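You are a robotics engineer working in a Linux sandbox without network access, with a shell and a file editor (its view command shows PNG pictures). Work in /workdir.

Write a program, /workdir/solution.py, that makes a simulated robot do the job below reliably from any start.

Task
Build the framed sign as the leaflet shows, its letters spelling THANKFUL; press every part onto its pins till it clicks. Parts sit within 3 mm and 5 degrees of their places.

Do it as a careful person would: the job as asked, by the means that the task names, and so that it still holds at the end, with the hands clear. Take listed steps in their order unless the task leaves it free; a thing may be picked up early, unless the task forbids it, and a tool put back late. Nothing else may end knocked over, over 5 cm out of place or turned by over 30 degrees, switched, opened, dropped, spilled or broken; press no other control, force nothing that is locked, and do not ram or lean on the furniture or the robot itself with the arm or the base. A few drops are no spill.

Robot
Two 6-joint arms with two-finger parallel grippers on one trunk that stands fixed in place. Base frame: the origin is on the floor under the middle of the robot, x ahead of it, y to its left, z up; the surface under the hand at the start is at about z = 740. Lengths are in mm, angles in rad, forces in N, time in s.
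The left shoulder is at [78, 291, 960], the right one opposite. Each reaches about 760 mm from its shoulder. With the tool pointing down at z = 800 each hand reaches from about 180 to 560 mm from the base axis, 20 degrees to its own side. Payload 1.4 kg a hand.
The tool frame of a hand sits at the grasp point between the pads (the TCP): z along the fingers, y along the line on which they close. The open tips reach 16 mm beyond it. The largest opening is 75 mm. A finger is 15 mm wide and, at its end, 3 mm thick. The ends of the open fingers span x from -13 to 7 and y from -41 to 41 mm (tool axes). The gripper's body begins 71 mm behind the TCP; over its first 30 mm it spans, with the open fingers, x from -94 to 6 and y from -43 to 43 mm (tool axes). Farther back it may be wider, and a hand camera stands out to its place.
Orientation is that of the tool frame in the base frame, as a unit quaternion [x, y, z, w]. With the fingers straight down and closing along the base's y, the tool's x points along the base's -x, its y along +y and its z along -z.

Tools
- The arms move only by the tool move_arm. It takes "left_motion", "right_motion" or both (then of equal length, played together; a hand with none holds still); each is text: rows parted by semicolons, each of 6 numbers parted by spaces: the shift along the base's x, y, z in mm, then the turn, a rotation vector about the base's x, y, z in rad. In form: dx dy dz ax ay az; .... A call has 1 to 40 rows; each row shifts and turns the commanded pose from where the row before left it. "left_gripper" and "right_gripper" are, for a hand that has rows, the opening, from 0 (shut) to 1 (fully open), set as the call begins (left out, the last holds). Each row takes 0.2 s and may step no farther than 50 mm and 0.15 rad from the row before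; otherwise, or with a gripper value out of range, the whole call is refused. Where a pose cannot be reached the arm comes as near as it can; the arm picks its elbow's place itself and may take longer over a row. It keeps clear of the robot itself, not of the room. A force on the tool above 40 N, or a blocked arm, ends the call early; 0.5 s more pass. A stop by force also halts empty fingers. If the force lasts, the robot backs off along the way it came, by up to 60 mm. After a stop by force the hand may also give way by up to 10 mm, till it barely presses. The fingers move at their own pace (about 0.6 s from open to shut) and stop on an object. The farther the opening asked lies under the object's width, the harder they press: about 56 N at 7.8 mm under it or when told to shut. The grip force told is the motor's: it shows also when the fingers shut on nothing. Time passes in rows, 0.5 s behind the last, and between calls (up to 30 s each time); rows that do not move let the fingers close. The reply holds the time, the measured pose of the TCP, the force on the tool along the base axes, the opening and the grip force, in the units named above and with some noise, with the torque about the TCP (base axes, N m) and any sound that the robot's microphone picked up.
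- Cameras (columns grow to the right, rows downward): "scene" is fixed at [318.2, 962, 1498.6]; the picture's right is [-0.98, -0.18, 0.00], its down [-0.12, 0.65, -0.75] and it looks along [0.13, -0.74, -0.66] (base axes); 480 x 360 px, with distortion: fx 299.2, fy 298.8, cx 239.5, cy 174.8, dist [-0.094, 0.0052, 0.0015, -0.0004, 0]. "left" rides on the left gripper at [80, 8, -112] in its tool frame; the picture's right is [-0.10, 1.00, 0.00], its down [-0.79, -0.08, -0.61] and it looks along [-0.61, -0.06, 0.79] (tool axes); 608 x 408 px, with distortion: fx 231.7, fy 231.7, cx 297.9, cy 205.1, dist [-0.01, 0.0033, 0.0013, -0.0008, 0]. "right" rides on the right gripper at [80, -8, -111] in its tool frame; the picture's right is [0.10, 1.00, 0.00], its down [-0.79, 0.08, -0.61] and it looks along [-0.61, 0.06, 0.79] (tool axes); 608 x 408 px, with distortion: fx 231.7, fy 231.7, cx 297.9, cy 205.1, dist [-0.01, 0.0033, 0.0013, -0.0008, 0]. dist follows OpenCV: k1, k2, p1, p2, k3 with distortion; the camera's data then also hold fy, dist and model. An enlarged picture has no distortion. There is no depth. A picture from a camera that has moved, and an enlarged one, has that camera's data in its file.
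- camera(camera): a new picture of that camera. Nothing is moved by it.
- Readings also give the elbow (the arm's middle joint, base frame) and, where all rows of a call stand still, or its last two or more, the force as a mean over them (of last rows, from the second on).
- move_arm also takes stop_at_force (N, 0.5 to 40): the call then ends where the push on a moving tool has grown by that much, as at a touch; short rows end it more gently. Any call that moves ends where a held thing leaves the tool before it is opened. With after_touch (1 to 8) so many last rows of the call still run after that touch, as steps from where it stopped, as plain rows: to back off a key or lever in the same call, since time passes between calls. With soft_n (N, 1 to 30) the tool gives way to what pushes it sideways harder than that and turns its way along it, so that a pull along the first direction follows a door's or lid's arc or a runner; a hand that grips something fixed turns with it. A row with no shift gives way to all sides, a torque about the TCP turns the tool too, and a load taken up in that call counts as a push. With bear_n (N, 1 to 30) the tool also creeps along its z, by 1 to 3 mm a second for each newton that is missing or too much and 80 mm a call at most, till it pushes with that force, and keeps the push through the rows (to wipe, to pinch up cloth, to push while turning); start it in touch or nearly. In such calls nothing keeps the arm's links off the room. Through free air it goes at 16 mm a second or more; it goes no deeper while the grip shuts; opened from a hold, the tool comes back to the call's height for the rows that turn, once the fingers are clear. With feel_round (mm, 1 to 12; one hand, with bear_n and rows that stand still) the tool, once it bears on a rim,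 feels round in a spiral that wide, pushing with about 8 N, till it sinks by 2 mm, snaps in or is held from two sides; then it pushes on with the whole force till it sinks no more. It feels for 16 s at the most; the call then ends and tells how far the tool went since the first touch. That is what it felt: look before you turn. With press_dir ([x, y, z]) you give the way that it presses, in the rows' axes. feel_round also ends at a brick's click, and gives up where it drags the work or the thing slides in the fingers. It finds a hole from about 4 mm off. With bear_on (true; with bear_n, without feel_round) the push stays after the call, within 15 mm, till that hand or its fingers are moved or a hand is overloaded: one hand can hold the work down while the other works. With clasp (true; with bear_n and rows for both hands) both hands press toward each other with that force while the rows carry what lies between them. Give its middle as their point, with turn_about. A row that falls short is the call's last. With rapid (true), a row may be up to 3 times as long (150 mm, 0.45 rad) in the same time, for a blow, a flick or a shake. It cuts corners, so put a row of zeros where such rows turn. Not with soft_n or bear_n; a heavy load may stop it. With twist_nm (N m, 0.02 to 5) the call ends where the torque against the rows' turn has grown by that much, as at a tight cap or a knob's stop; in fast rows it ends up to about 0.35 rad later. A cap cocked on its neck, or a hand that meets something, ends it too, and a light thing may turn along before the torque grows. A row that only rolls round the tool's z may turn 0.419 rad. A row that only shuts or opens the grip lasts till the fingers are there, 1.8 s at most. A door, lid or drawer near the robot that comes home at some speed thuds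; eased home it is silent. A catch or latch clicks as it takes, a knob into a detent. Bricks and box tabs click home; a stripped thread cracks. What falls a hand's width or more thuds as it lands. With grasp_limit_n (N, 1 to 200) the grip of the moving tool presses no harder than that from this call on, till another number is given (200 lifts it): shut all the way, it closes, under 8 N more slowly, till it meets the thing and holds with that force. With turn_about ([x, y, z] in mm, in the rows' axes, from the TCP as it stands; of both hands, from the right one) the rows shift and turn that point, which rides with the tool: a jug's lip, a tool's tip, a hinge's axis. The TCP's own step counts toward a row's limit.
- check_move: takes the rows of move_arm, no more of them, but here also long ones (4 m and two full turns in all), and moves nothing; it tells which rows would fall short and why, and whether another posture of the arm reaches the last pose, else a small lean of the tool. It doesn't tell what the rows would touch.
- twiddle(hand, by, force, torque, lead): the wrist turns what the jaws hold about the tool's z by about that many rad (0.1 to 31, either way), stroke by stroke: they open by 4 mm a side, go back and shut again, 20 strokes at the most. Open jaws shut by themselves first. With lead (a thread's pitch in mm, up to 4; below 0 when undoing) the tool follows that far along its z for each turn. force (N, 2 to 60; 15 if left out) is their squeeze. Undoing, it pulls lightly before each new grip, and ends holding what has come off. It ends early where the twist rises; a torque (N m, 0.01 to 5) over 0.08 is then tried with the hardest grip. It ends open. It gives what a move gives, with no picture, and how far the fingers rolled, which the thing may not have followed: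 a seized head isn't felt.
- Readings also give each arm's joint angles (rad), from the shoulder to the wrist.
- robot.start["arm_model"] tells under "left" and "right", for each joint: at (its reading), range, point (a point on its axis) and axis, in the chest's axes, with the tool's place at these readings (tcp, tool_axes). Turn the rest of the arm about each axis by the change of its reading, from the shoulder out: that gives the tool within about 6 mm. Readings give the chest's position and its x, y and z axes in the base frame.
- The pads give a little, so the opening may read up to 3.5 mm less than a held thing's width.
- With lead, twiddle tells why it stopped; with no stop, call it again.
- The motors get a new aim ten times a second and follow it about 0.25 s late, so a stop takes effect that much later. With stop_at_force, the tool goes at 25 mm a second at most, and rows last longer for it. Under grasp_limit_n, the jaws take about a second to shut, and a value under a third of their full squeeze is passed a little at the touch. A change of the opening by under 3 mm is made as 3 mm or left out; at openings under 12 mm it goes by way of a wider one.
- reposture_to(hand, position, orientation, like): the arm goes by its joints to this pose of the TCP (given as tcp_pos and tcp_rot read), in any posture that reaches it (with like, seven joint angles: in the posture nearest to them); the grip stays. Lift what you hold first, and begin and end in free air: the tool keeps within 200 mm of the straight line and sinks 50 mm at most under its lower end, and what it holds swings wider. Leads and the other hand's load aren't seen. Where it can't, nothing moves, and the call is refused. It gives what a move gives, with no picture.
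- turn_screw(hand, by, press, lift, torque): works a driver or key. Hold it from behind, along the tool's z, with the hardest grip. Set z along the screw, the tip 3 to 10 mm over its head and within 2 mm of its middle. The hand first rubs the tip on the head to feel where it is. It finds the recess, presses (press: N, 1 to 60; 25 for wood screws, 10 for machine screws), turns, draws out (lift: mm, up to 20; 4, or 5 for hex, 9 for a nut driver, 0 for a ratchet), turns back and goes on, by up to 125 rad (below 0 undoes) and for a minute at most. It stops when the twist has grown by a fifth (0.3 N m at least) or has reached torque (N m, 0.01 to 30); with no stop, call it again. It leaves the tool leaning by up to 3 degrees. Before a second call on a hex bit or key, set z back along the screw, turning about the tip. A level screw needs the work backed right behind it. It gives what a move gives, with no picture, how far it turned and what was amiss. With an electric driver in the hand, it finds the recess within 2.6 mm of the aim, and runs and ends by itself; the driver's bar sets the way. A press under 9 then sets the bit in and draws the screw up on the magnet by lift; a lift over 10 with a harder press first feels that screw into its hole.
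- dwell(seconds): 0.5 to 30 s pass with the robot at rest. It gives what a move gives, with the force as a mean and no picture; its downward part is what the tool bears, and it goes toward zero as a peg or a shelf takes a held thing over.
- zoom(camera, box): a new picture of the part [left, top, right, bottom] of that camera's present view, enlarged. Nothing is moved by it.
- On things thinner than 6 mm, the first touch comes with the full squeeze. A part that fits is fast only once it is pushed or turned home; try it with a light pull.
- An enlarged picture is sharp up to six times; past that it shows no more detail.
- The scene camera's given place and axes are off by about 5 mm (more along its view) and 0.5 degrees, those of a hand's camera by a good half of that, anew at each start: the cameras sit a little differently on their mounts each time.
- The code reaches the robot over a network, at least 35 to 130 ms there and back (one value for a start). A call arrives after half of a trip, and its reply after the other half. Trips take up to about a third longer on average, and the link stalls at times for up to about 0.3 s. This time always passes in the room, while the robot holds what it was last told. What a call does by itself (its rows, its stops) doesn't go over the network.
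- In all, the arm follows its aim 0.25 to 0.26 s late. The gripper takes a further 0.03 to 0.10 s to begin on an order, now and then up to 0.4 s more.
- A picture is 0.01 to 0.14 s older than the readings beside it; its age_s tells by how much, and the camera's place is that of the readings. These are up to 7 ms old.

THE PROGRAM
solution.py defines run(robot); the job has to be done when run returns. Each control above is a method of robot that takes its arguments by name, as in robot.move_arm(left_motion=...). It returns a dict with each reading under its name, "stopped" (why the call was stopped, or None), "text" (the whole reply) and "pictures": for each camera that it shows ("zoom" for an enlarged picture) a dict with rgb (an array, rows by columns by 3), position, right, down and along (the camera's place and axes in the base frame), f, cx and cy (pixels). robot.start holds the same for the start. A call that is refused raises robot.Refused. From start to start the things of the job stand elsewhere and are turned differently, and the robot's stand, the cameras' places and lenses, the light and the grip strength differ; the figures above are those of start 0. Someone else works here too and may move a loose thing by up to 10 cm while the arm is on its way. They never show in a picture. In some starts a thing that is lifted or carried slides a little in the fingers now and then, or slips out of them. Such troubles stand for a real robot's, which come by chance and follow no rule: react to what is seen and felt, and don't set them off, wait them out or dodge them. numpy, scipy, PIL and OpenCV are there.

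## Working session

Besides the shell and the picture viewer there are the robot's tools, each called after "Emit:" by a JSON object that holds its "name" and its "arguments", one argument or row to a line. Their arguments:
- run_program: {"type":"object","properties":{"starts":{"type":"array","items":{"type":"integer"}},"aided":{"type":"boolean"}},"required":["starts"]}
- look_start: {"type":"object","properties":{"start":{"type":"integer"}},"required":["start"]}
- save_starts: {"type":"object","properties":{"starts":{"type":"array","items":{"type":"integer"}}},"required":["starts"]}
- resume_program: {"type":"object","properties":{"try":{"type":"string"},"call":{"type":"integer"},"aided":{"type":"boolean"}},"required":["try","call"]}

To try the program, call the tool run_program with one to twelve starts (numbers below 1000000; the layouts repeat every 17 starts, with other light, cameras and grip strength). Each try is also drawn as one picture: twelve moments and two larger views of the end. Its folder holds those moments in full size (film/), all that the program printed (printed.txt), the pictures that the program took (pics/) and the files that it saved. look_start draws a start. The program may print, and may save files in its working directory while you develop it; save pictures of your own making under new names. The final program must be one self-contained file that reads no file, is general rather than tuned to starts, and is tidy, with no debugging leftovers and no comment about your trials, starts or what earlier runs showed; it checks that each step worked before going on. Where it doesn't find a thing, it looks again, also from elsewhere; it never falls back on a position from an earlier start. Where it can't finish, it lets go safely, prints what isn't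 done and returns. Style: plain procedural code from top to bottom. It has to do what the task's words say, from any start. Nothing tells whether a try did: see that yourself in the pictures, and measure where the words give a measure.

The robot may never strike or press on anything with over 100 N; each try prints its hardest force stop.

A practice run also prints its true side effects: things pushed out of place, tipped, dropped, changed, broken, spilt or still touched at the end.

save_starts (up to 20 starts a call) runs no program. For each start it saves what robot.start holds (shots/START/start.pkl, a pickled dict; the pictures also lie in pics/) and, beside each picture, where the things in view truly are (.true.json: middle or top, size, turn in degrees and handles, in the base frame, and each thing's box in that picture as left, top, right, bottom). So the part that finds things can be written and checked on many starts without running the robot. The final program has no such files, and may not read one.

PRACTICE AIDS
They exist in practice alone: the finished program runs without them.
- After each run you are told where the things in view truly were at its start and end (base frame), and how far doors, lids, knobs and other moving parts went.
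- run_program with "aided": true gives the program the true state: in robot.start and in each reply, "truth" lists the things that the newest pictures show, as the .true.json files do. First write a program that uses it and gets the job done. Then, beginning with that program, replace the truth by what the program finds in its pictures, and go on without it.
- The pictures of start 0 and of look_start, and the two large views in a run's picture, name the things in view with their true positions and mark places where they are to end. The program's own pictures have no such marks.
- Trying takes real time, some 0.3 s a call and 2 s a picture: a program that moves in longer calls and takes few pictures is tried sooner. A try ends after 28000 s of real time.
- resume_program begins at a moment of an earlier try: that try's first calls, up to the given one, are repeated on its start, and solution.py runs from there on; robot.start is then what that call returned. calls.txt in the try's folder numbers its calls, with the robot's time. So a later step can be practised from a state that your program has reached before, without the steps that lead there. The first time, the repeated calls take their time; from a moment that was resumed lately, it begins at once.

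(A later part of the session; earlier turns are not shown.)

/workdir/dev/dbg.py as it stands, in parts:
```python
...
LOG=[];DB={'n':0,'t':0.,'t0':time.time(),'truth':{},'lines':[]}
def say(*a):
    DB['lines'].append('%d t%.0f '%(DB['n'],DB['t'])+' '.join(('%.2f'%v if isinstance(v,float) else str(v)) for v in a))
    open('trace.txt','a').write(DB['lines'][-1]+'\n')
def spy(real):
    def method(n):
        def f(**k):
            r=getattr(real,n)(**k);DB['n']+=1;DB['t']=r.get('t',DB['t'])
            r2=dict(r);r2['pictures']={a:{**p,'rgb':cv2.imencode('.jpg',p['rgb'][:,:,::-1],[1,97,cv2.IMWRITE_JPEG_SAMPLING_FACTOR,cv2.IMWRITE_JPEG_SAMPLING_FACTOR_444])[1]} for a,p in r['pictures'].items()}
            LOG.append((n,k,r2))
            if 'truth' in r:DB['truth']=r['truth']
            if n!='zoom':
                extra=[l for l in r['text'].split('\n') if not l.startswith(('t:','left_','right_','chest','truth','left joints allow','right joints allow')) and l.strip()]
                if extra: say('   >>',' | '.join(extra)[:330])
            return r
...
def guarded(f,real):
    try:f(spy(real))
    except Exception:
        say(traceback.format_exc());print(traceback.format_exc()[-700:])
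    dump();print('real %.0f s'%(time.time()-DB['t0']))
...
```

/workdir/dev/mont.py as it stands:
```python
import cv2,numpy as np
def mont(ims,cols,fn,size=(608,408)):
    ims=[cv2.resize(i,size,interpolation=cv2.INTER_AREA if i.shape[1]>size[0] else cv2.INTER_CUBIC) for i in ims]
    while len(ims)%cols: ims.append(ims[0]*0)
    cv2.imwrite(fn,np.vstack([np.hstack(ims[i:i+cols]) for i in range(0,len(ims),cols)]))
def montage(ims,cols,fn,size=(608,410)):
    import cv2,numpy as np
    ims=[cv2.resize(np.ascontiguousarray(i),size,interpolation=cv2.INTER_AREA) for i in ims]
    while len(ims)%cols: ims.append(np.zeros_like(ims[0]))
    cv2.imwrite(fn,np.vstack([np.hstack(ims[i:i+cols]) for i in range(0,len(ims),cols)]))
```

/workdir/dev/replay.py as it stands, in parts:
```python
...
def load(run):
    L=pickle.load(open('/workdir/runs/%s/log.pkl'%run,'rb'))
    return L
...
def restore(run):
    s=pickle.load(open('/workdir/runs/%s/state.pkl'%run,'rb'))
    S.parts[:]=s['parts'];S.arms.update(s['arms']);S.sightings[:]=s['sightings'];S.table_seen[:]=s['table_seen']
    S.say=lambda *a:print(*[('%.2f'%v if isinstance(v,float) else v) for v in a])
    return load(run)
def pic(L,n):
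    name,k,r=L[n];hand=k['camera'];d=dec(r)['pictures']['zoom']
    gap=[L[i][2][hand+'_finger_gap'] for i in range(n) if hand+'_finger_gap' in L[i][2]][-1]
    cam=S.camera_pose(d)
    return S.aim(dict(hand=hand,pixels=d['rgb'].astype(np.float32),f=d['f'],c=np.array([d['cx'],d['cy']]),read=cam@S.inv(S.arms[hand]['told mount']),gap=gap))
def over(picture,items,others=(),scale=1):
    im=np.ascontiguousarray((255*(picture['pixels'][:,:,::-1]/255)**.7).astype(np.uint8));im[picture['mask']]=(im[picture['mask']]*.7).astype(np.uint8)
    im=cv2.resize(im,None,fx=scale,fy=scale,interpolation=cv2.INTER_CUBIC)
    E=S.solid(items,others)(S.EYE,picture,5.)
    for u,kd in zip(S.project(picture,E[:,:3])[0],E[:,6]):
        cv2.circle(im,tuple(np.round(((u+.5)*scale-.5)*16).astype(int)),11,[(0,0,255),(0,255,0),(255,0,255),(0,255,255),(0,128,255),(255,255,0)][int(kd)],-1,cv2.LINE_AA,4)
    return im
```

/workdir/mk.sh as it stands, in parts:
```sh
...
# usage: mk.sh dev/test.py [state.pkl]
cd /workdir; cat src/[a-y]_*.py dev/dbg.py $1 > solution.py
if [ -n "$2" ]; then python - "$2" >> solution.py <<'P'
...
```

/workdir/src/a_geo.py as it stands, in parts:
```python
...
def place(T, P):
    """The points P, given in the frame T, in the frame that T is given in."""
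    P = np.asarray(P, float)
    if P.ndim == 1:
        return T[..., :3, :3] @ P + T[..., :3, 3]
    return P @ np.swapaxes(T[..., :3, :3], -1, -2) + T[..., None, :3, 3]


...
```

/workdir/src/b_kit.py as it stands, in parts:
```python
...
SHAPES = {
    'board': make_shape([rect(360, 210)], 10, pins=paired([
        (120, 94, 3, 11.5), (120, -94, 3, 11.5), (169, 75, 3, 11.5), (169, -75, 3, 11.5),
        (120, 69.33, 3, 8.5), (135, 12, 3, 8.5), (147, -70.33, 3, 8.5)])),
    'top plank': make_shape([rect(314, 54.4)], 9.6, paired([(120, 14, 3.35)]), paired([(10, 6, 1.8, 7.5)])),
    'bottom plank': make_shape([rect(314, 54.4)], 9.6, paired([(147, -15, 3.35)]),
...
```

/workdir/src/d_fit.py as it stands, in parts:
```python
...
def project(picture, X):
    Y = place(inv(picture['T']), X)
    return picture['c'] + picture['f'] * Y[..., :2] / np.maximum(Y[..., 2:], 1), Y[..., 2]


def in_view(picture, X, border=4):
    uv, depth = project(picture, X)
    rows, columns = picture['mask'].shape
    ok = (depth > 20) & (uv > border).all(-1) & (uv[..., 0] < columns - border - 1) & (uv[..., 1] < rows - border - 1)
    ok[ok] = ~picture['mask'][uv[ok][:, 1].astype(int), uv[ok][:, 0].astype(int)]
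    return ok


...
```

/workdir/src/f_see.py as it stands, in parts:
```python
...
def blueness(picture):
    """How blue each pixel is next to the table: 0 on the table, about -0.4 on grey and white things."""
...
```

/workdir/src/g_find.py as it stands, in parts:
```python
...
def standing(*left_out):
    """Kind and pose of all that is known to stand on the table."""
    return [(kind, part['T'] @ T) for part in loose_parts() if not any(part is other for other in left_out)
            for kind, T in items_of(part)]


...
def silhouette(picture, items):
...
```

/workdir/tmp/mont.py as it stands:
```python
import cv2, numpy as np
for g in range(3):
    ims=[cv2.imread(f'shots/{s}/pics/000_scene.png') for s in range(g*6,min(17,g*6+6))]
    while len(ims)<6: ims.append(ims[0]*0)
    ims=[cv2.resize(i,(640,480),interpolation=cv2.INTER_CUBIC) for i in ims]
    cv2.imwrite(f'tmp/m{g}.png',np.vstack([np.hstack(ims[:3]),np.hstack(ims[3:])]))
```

```bash
cd /workdir; rm -rf runs/019_start14/pics runs/019_start9/pics; 
python - <<'E'
import re
s=open('dev/dbg.py').read()
s=s.replace("""        def f(**k):
            r=getattr""","""        def f(**k):
            if DB['n']>LIMITS[0] or time.time()-DB['t0']>LIMITS[1]:raise Watchdog()
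            r=getattr""")
s=s.replace("def say(*a):","LIMITS=[400,700]\nclass Watchdog(BaseException):pass\ndef say(*a):")
s=s.replace("    except Exception:\n        say(traceback","    except (Exception,Watchdog):\n        say(traceback")
open('dev/dbg.py','w').write(s)
E
cat > tmp/c1.py <<'E'
import sys;sys.path.insert(0,'/workdir/dev')
from replay import *
from mont import montage
ims=[]
for run,ns in (('019_start16',(119,132,150,179)),('019_start2',(105,120))):
    L=restore(run)
    for n in ns:
        while L[n][0]!='zoom' or L[n][1]['box'][2]-L[n][1]['box'][0]<600:n-=1
        p=pic(L,n);b=S.blueness(p)
        im=over(p,S.standing())
        t=np.clip((b+.6)/.8,0,1)*255;t=cv2.applyColorMap(t.astype(np.uint8),cv2.COLORMAP_JET);t[b<-.19]//=2
        ims+=[im,t]
montage(ims,4,'/workdir/tmp/m.png',(456,306))
E
python tmp/c1.py
```

```text
(no output)
```

View /workdir/tmp/m.png

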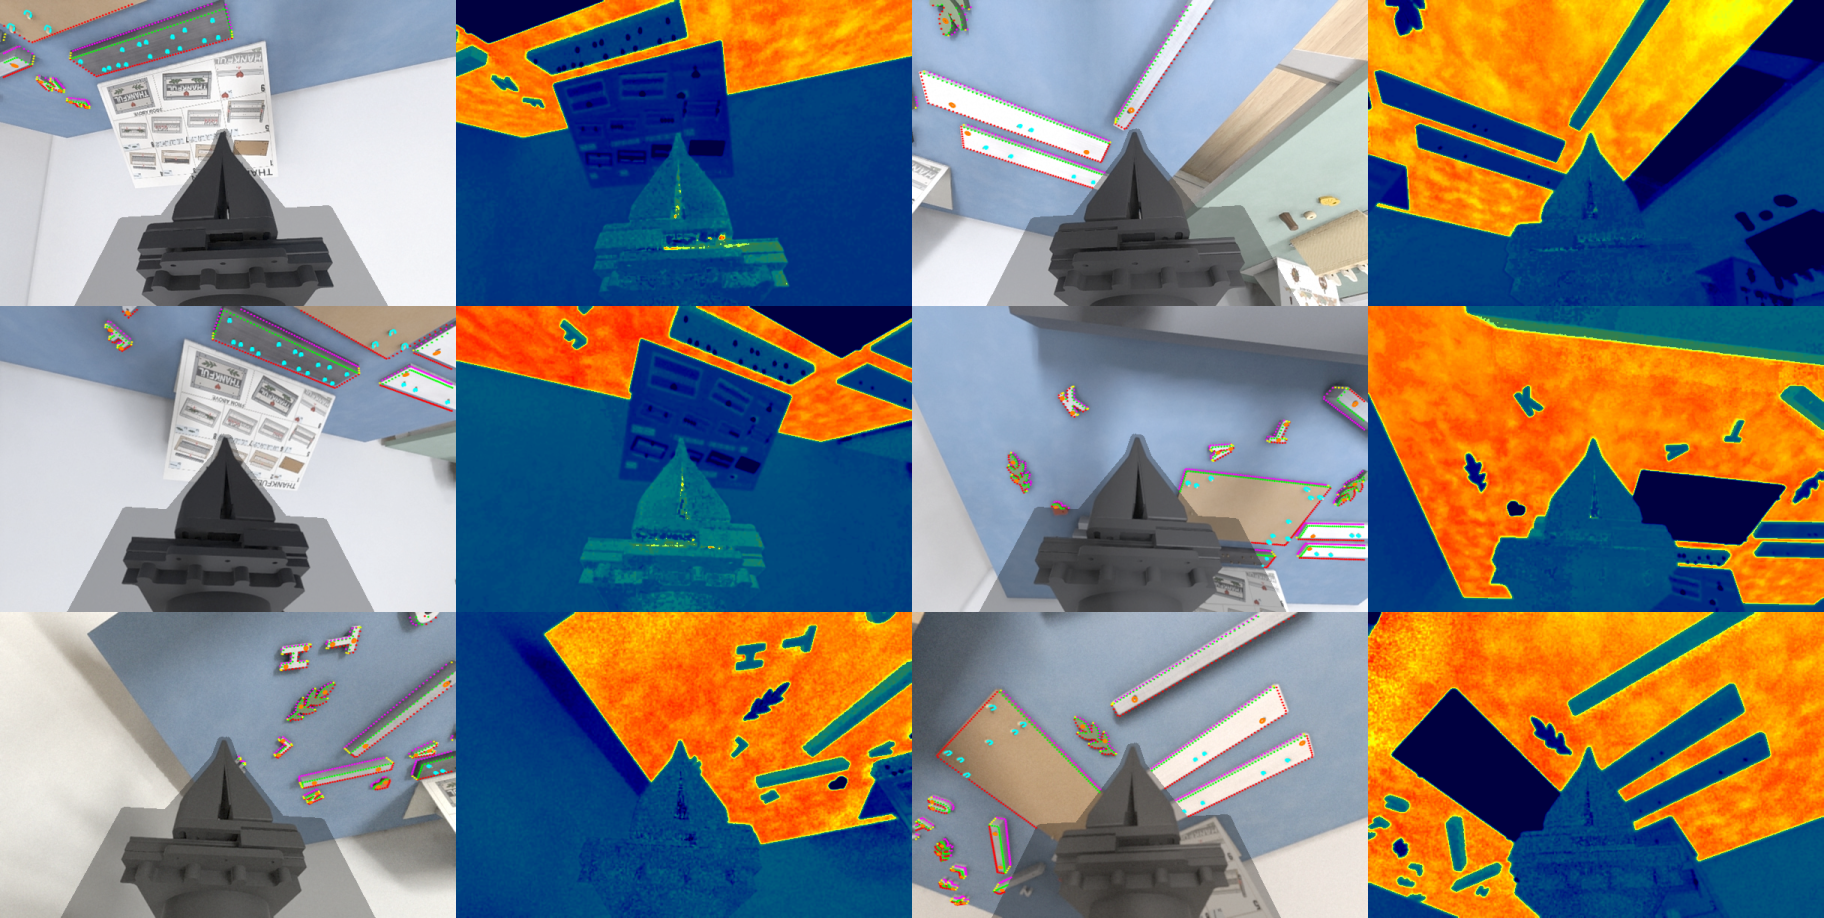

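```bash
cd /workdir; cat > tmp/c2.py <<'E'
import sys;sys.path.insert(0,'/workdir/dev')
from replay import *
from mont import montage
ims=[]
for run,ns,kind in (('019_start16',(119,),'short rail'),('019_start16',(132,),'board'),('019_start16',(150,),'N'),('019_start2',(105,),'board'),('019_start2',(122,),None),('019_start2',(120,),None)):
    L=restore(run)
    for n in ns:
        while L[n][0]!='zoom' or L[n][1]['box'][2]-L[n][1]['box'][0]<600:n-=1
        p=pic(L,n);its=[(k,T) for k,T in S.standing() if kind in(k,None)]
        m=S.silhouette(p,its);print(n,m.sum(),[S.project(p,S.place(T,S.SHAPES[k]['box']))[1].min().round() for k,T in its][:3])
        im=over(p,[]) if 0 else p['pixels'][:,:,::-1].astype(np.uint8).copy();im[m>0,2]=255
        ims+=[im]
montage(ims,3,'/workdir/tmp/m.png',(456,306))
E
python tmp/c2.py
```

```text
119 1442 [np.float64(317.0), np.float64(270.0)]
127 293 [np.float64(74.0)]
146 246 [np.float64(237.0)]
105 223 [np.float64(132.0)]
122 21934 [np.float64(-88.0), np.float64(154.0), np.float64(268.0)]
118 55845 [np.float64(275.0), np.float64(271.0), np.float64(310.0)]
```

View /workdir/tmp/m.png

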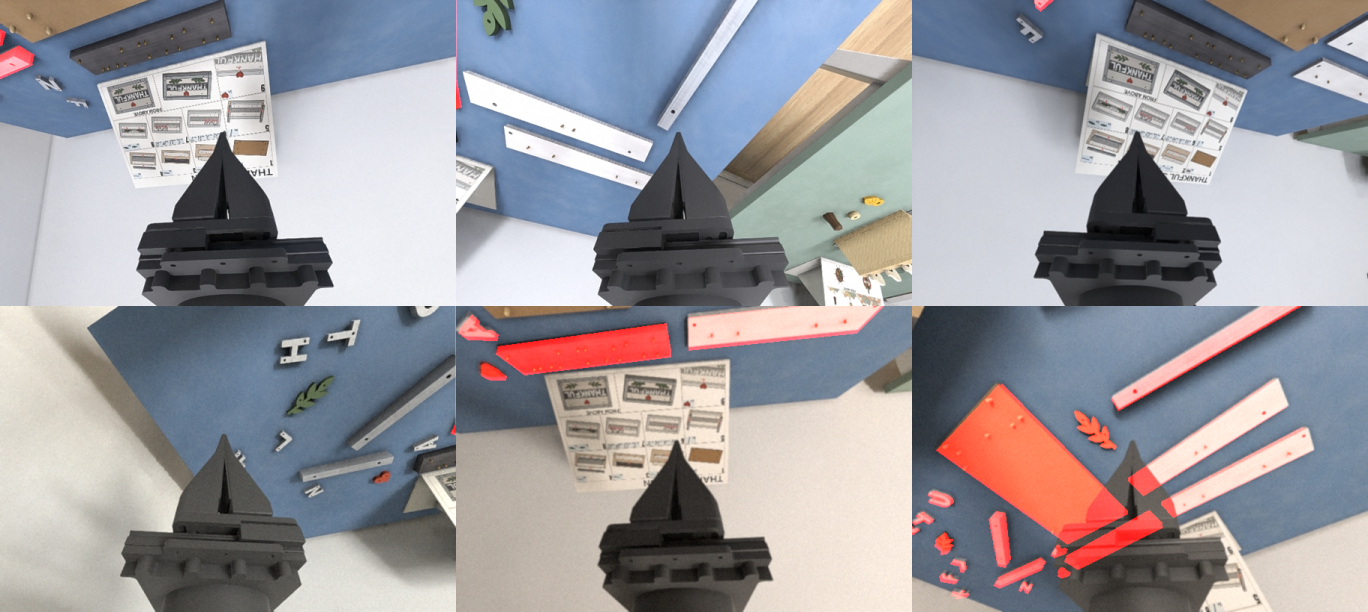

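```bash
cd /workdir; cat > tmp/c3.py <<'E'
import sys;sys.path.insert(0,'/workdir/dev')
from replay import *
from mont import montage
ims=[]
run='019_start16';L=restore(run)
c=[]
for n,(name,k,r) in enumerate(L):
    if name=='zoom' and k['box'][2]-k['box'][0]>=600 and n>6:
        p=pic(L,n);X=np.array([(150,y,760) for y in range(-500,501,50)])
        c.append((S.in_view(p,X).sum(),n))
c.sort(reverse=True);print(c[:10])
for _,n in c[:4]:
    p=pic(L,n);im=(255*(p['pixels'][:,:,::-1]/255)**.6).astype(np.uint8).copy();im=cv2.resize(im,None,fx=1.5,fy=1.5);print(n,p['T'][:3,3].round())
    for (x,z),col in (((170,740),(0,0,255)),((130,740),(0,255,255)),((130,780),(0,255,0)),((130,820),(255,0,255))):
        X=np.array([(x,y,z) for y in range(-500,501,25)]);uv,d=S.project(p,X)
        for u in uv[d>20]:cv2.circle(im,tuple((u*1.5).astype(int)),2,col,-1)
    ims.append(im)
montage(ims,2,'/workdir/tmp/m.png',(800,536))
E
python tmp/c3.py
```

```text
[(np.int64(14), 86), (np.int64(14), 22), (np.int64(12), 179), (np.int64(12), 157), (np.int64(11), 193), (np.int64(11), 176), (np.int64(10), 74), (np.int64(8), 10), (np.int64(4), 137), (np.int64(3), 216)]
86 [ 218. -211. 1096.]
22 [ 216.  212. 1091.]
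179 [ 206. -308. 1082.]
157 [ 206.  307. 1079.]
```

View /workdir/tmp/m.png

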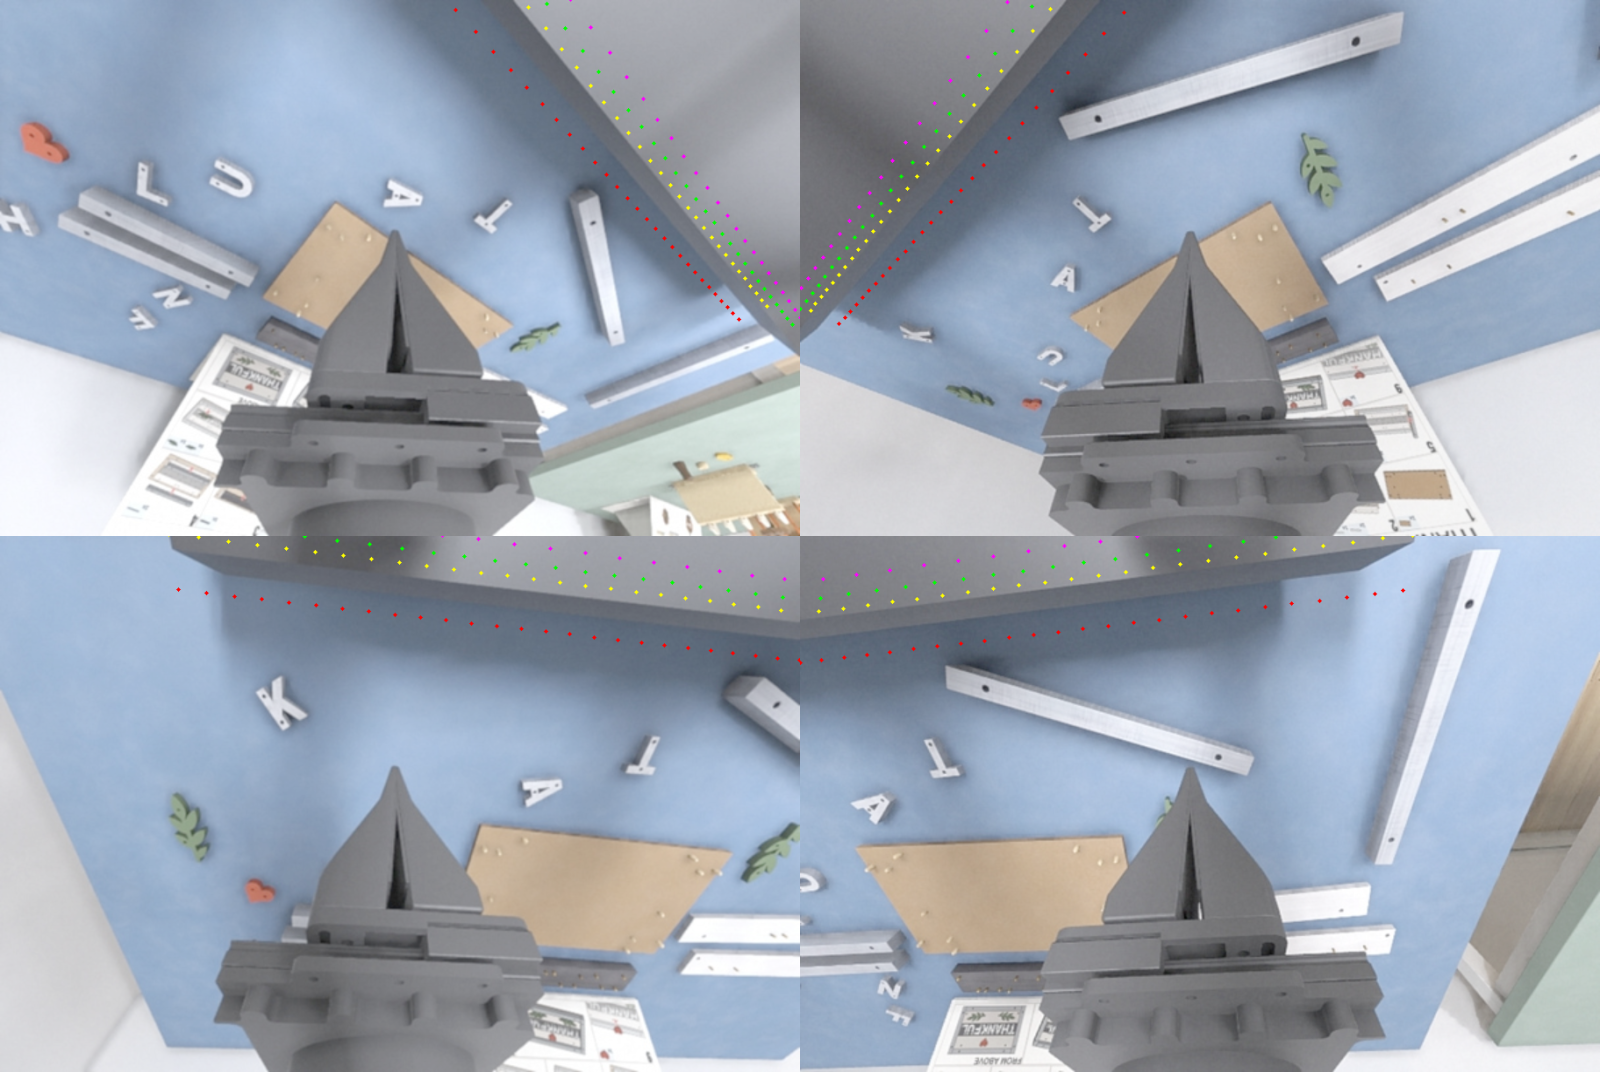

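```bash
cd /workdir; cat > tmp/c4.py <<'E'
import sys;sys.path.insert(0,'/workdir/dev')
from replay import *
run='019_start16';L=restore(run)
sc=L[0][2]['pictures']['scene'];im=sc['rgb'][:,:,::-1]
a=cv2.resize((255*(im[130:290,300:460]/255)**.55).astype(np.uint8),None,fx=4,fy=4,interpolation=cv2.INTER_CUBIC)
p=pic(L,157);b=cv2.resize((255*(p['pixels'][0:160,350:510,::-1]/255)**.6).astype(np.uint8),None,fx=4,fy=4,interpolation=cv2.INTER_CUBIC)
cv2.imwrite('tmp/m.png',np.hstack([a,b]));print({k:v for k,v in sc.items() if k!='rgb'});print(p['T'],p['f'],p['c'])
E
python tmp/c4.py
```

```text
{'position': array([  74.4,  656.2, 1730.4]), 'right': array([-0.89, -0.47,  0.  ]), 'down': array([-0.39,  0.75, -0.54]), 'along': array([ 0.25, -0.47, -0.84]), 'f': 310.2, 'cx': 239.5, 'cy': 174.8, 'fy': 309.8, 'dist': array([-0.09,  0.01,  0.  , -0.  ,  0.  ]), 'model': 'radial', 'age_s': 0.098}
[[   0.1     0.89    0.44  205.68]
 [   0.99   -0.08   -0.06  306.5 ]
 [  -0.02    0.44   -0.9  1078.75]
 [   0.      0.      0.      1.  ]] 229.9 [296.9 206.8]
```

View /workdir/tmp/m.png

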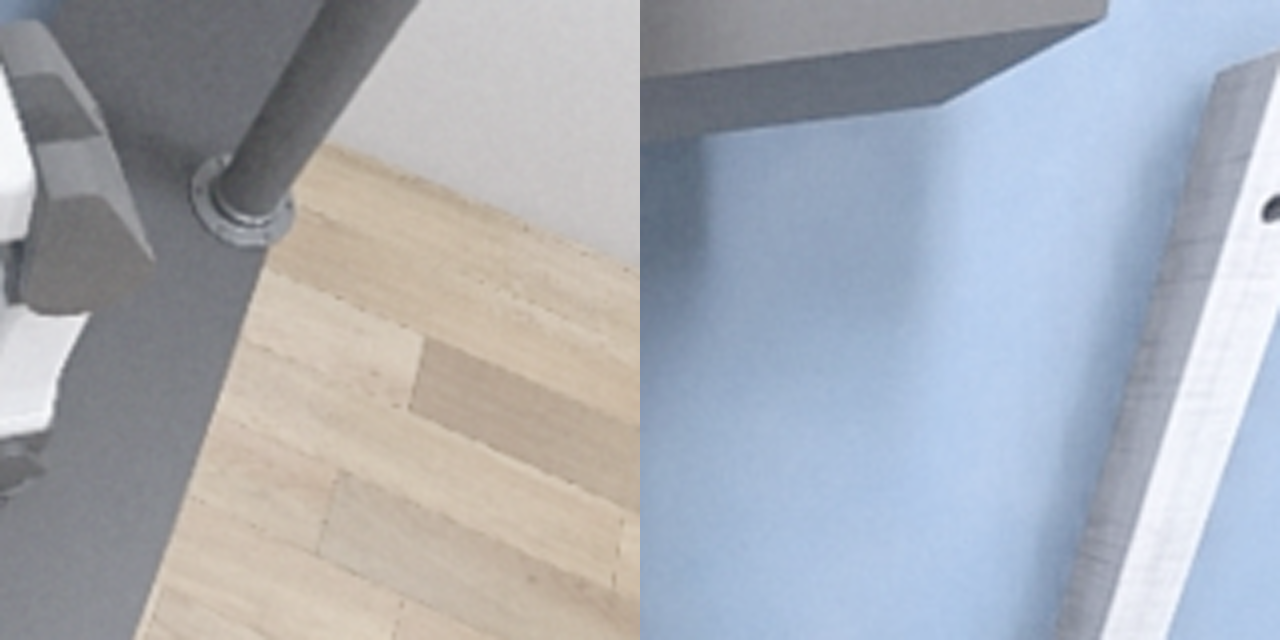

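```bash
cd /workdir; cat > tmp/c4.py <<'E'
import pickle,cv2,numpy as np
sc=pickle.load(open('shots/0/start.pkl','rb'))['pictures']['scene'];im=sc['rgb'][:,:,::-1]
a=cv2.resize((255*(im[150:300,300:460]/255)**.5).astype(np.uint8),None,fx=4,fy=4,interpolation=cv2.INTER_CUBIC)
cv2.imwrite('tmp/m.png',a)
E
python tmp/c4.py
```

```text
(no output)
```

View /workdir/tmp/m.png

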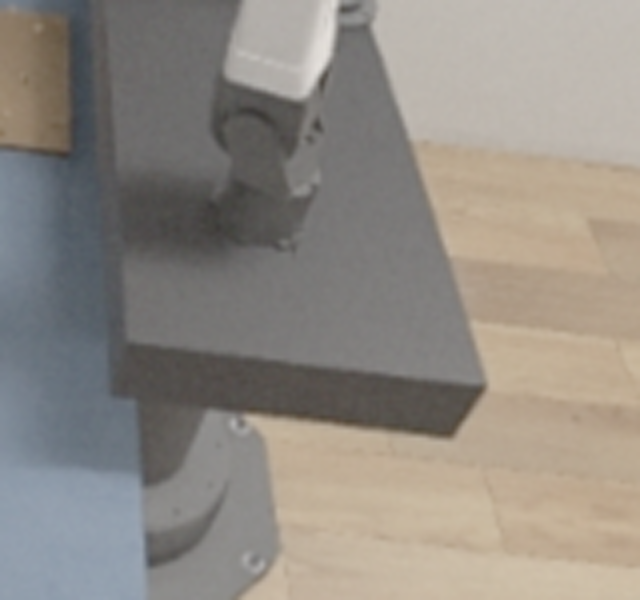

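```bash
cd /workdir; cat > tmp/c4.py <<'E'
import pickle,cv2,numpy as np
sc=pickle.load(open('shots/0/start.pkl','rb'))['pictures']['scene']
K=np.array([[sc['f'],0,sc['cx']],[0,sc['fy'],sc['cy']],[0,0,1]]);R=np.array([sc['right'],sc['down'],sc['along']]).T
T=np.array([[.1,.89,.44,205.68],[.99,-.08,-.06,306.5],[-.02,.44,-.9,1078.75]])
for a,b in (((128,342),(1107,17)),((112,395),(942,104))):
    u=cv2.undistortPoints(np.array([[[300+a[0]/4-.4,150+a[1]/4-.4]]]),K,np.array(sc['dist']))[0,0];d1=R@np.r_[u,1]
    d2=T[:,:3]@np.r_[(350+(b[0]-640)/4-296.9)/229.9,(b[1]/4-206.8)/229.9,1]
    t=np.linalg.lstsq(np.c_[d1,-d2],T[:,3]-sc['position'],rcond=None)[0];print(sc['position']+t[0]*d1,T[:,3]+t[1]*d2)
for a in ((140,450),(147,590)):
    u=cv2.undistortPoints(np.array([[[300+a[0]/4-.4,150+a[1]/4-.4]]]),K,np.array(sc['dist']))[0,0];d1=R@np.r_[u,1];print('table edge',sc['position']+d1*(740-sc['position'][2])/d1[2])
E
python tmp/c4.py
```

```text
[160.17748741 435.13430848 852.55742832] [158.81050107 435.17093268 852.86192618]
[158.49321897 434.16801228 790.55656873] [158.90787965 434.14591972 790.47950713]
table edge [128.19096794 442.32542354 740.        ]
table edge [128.42803038 552.17611855 740.        ]
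```

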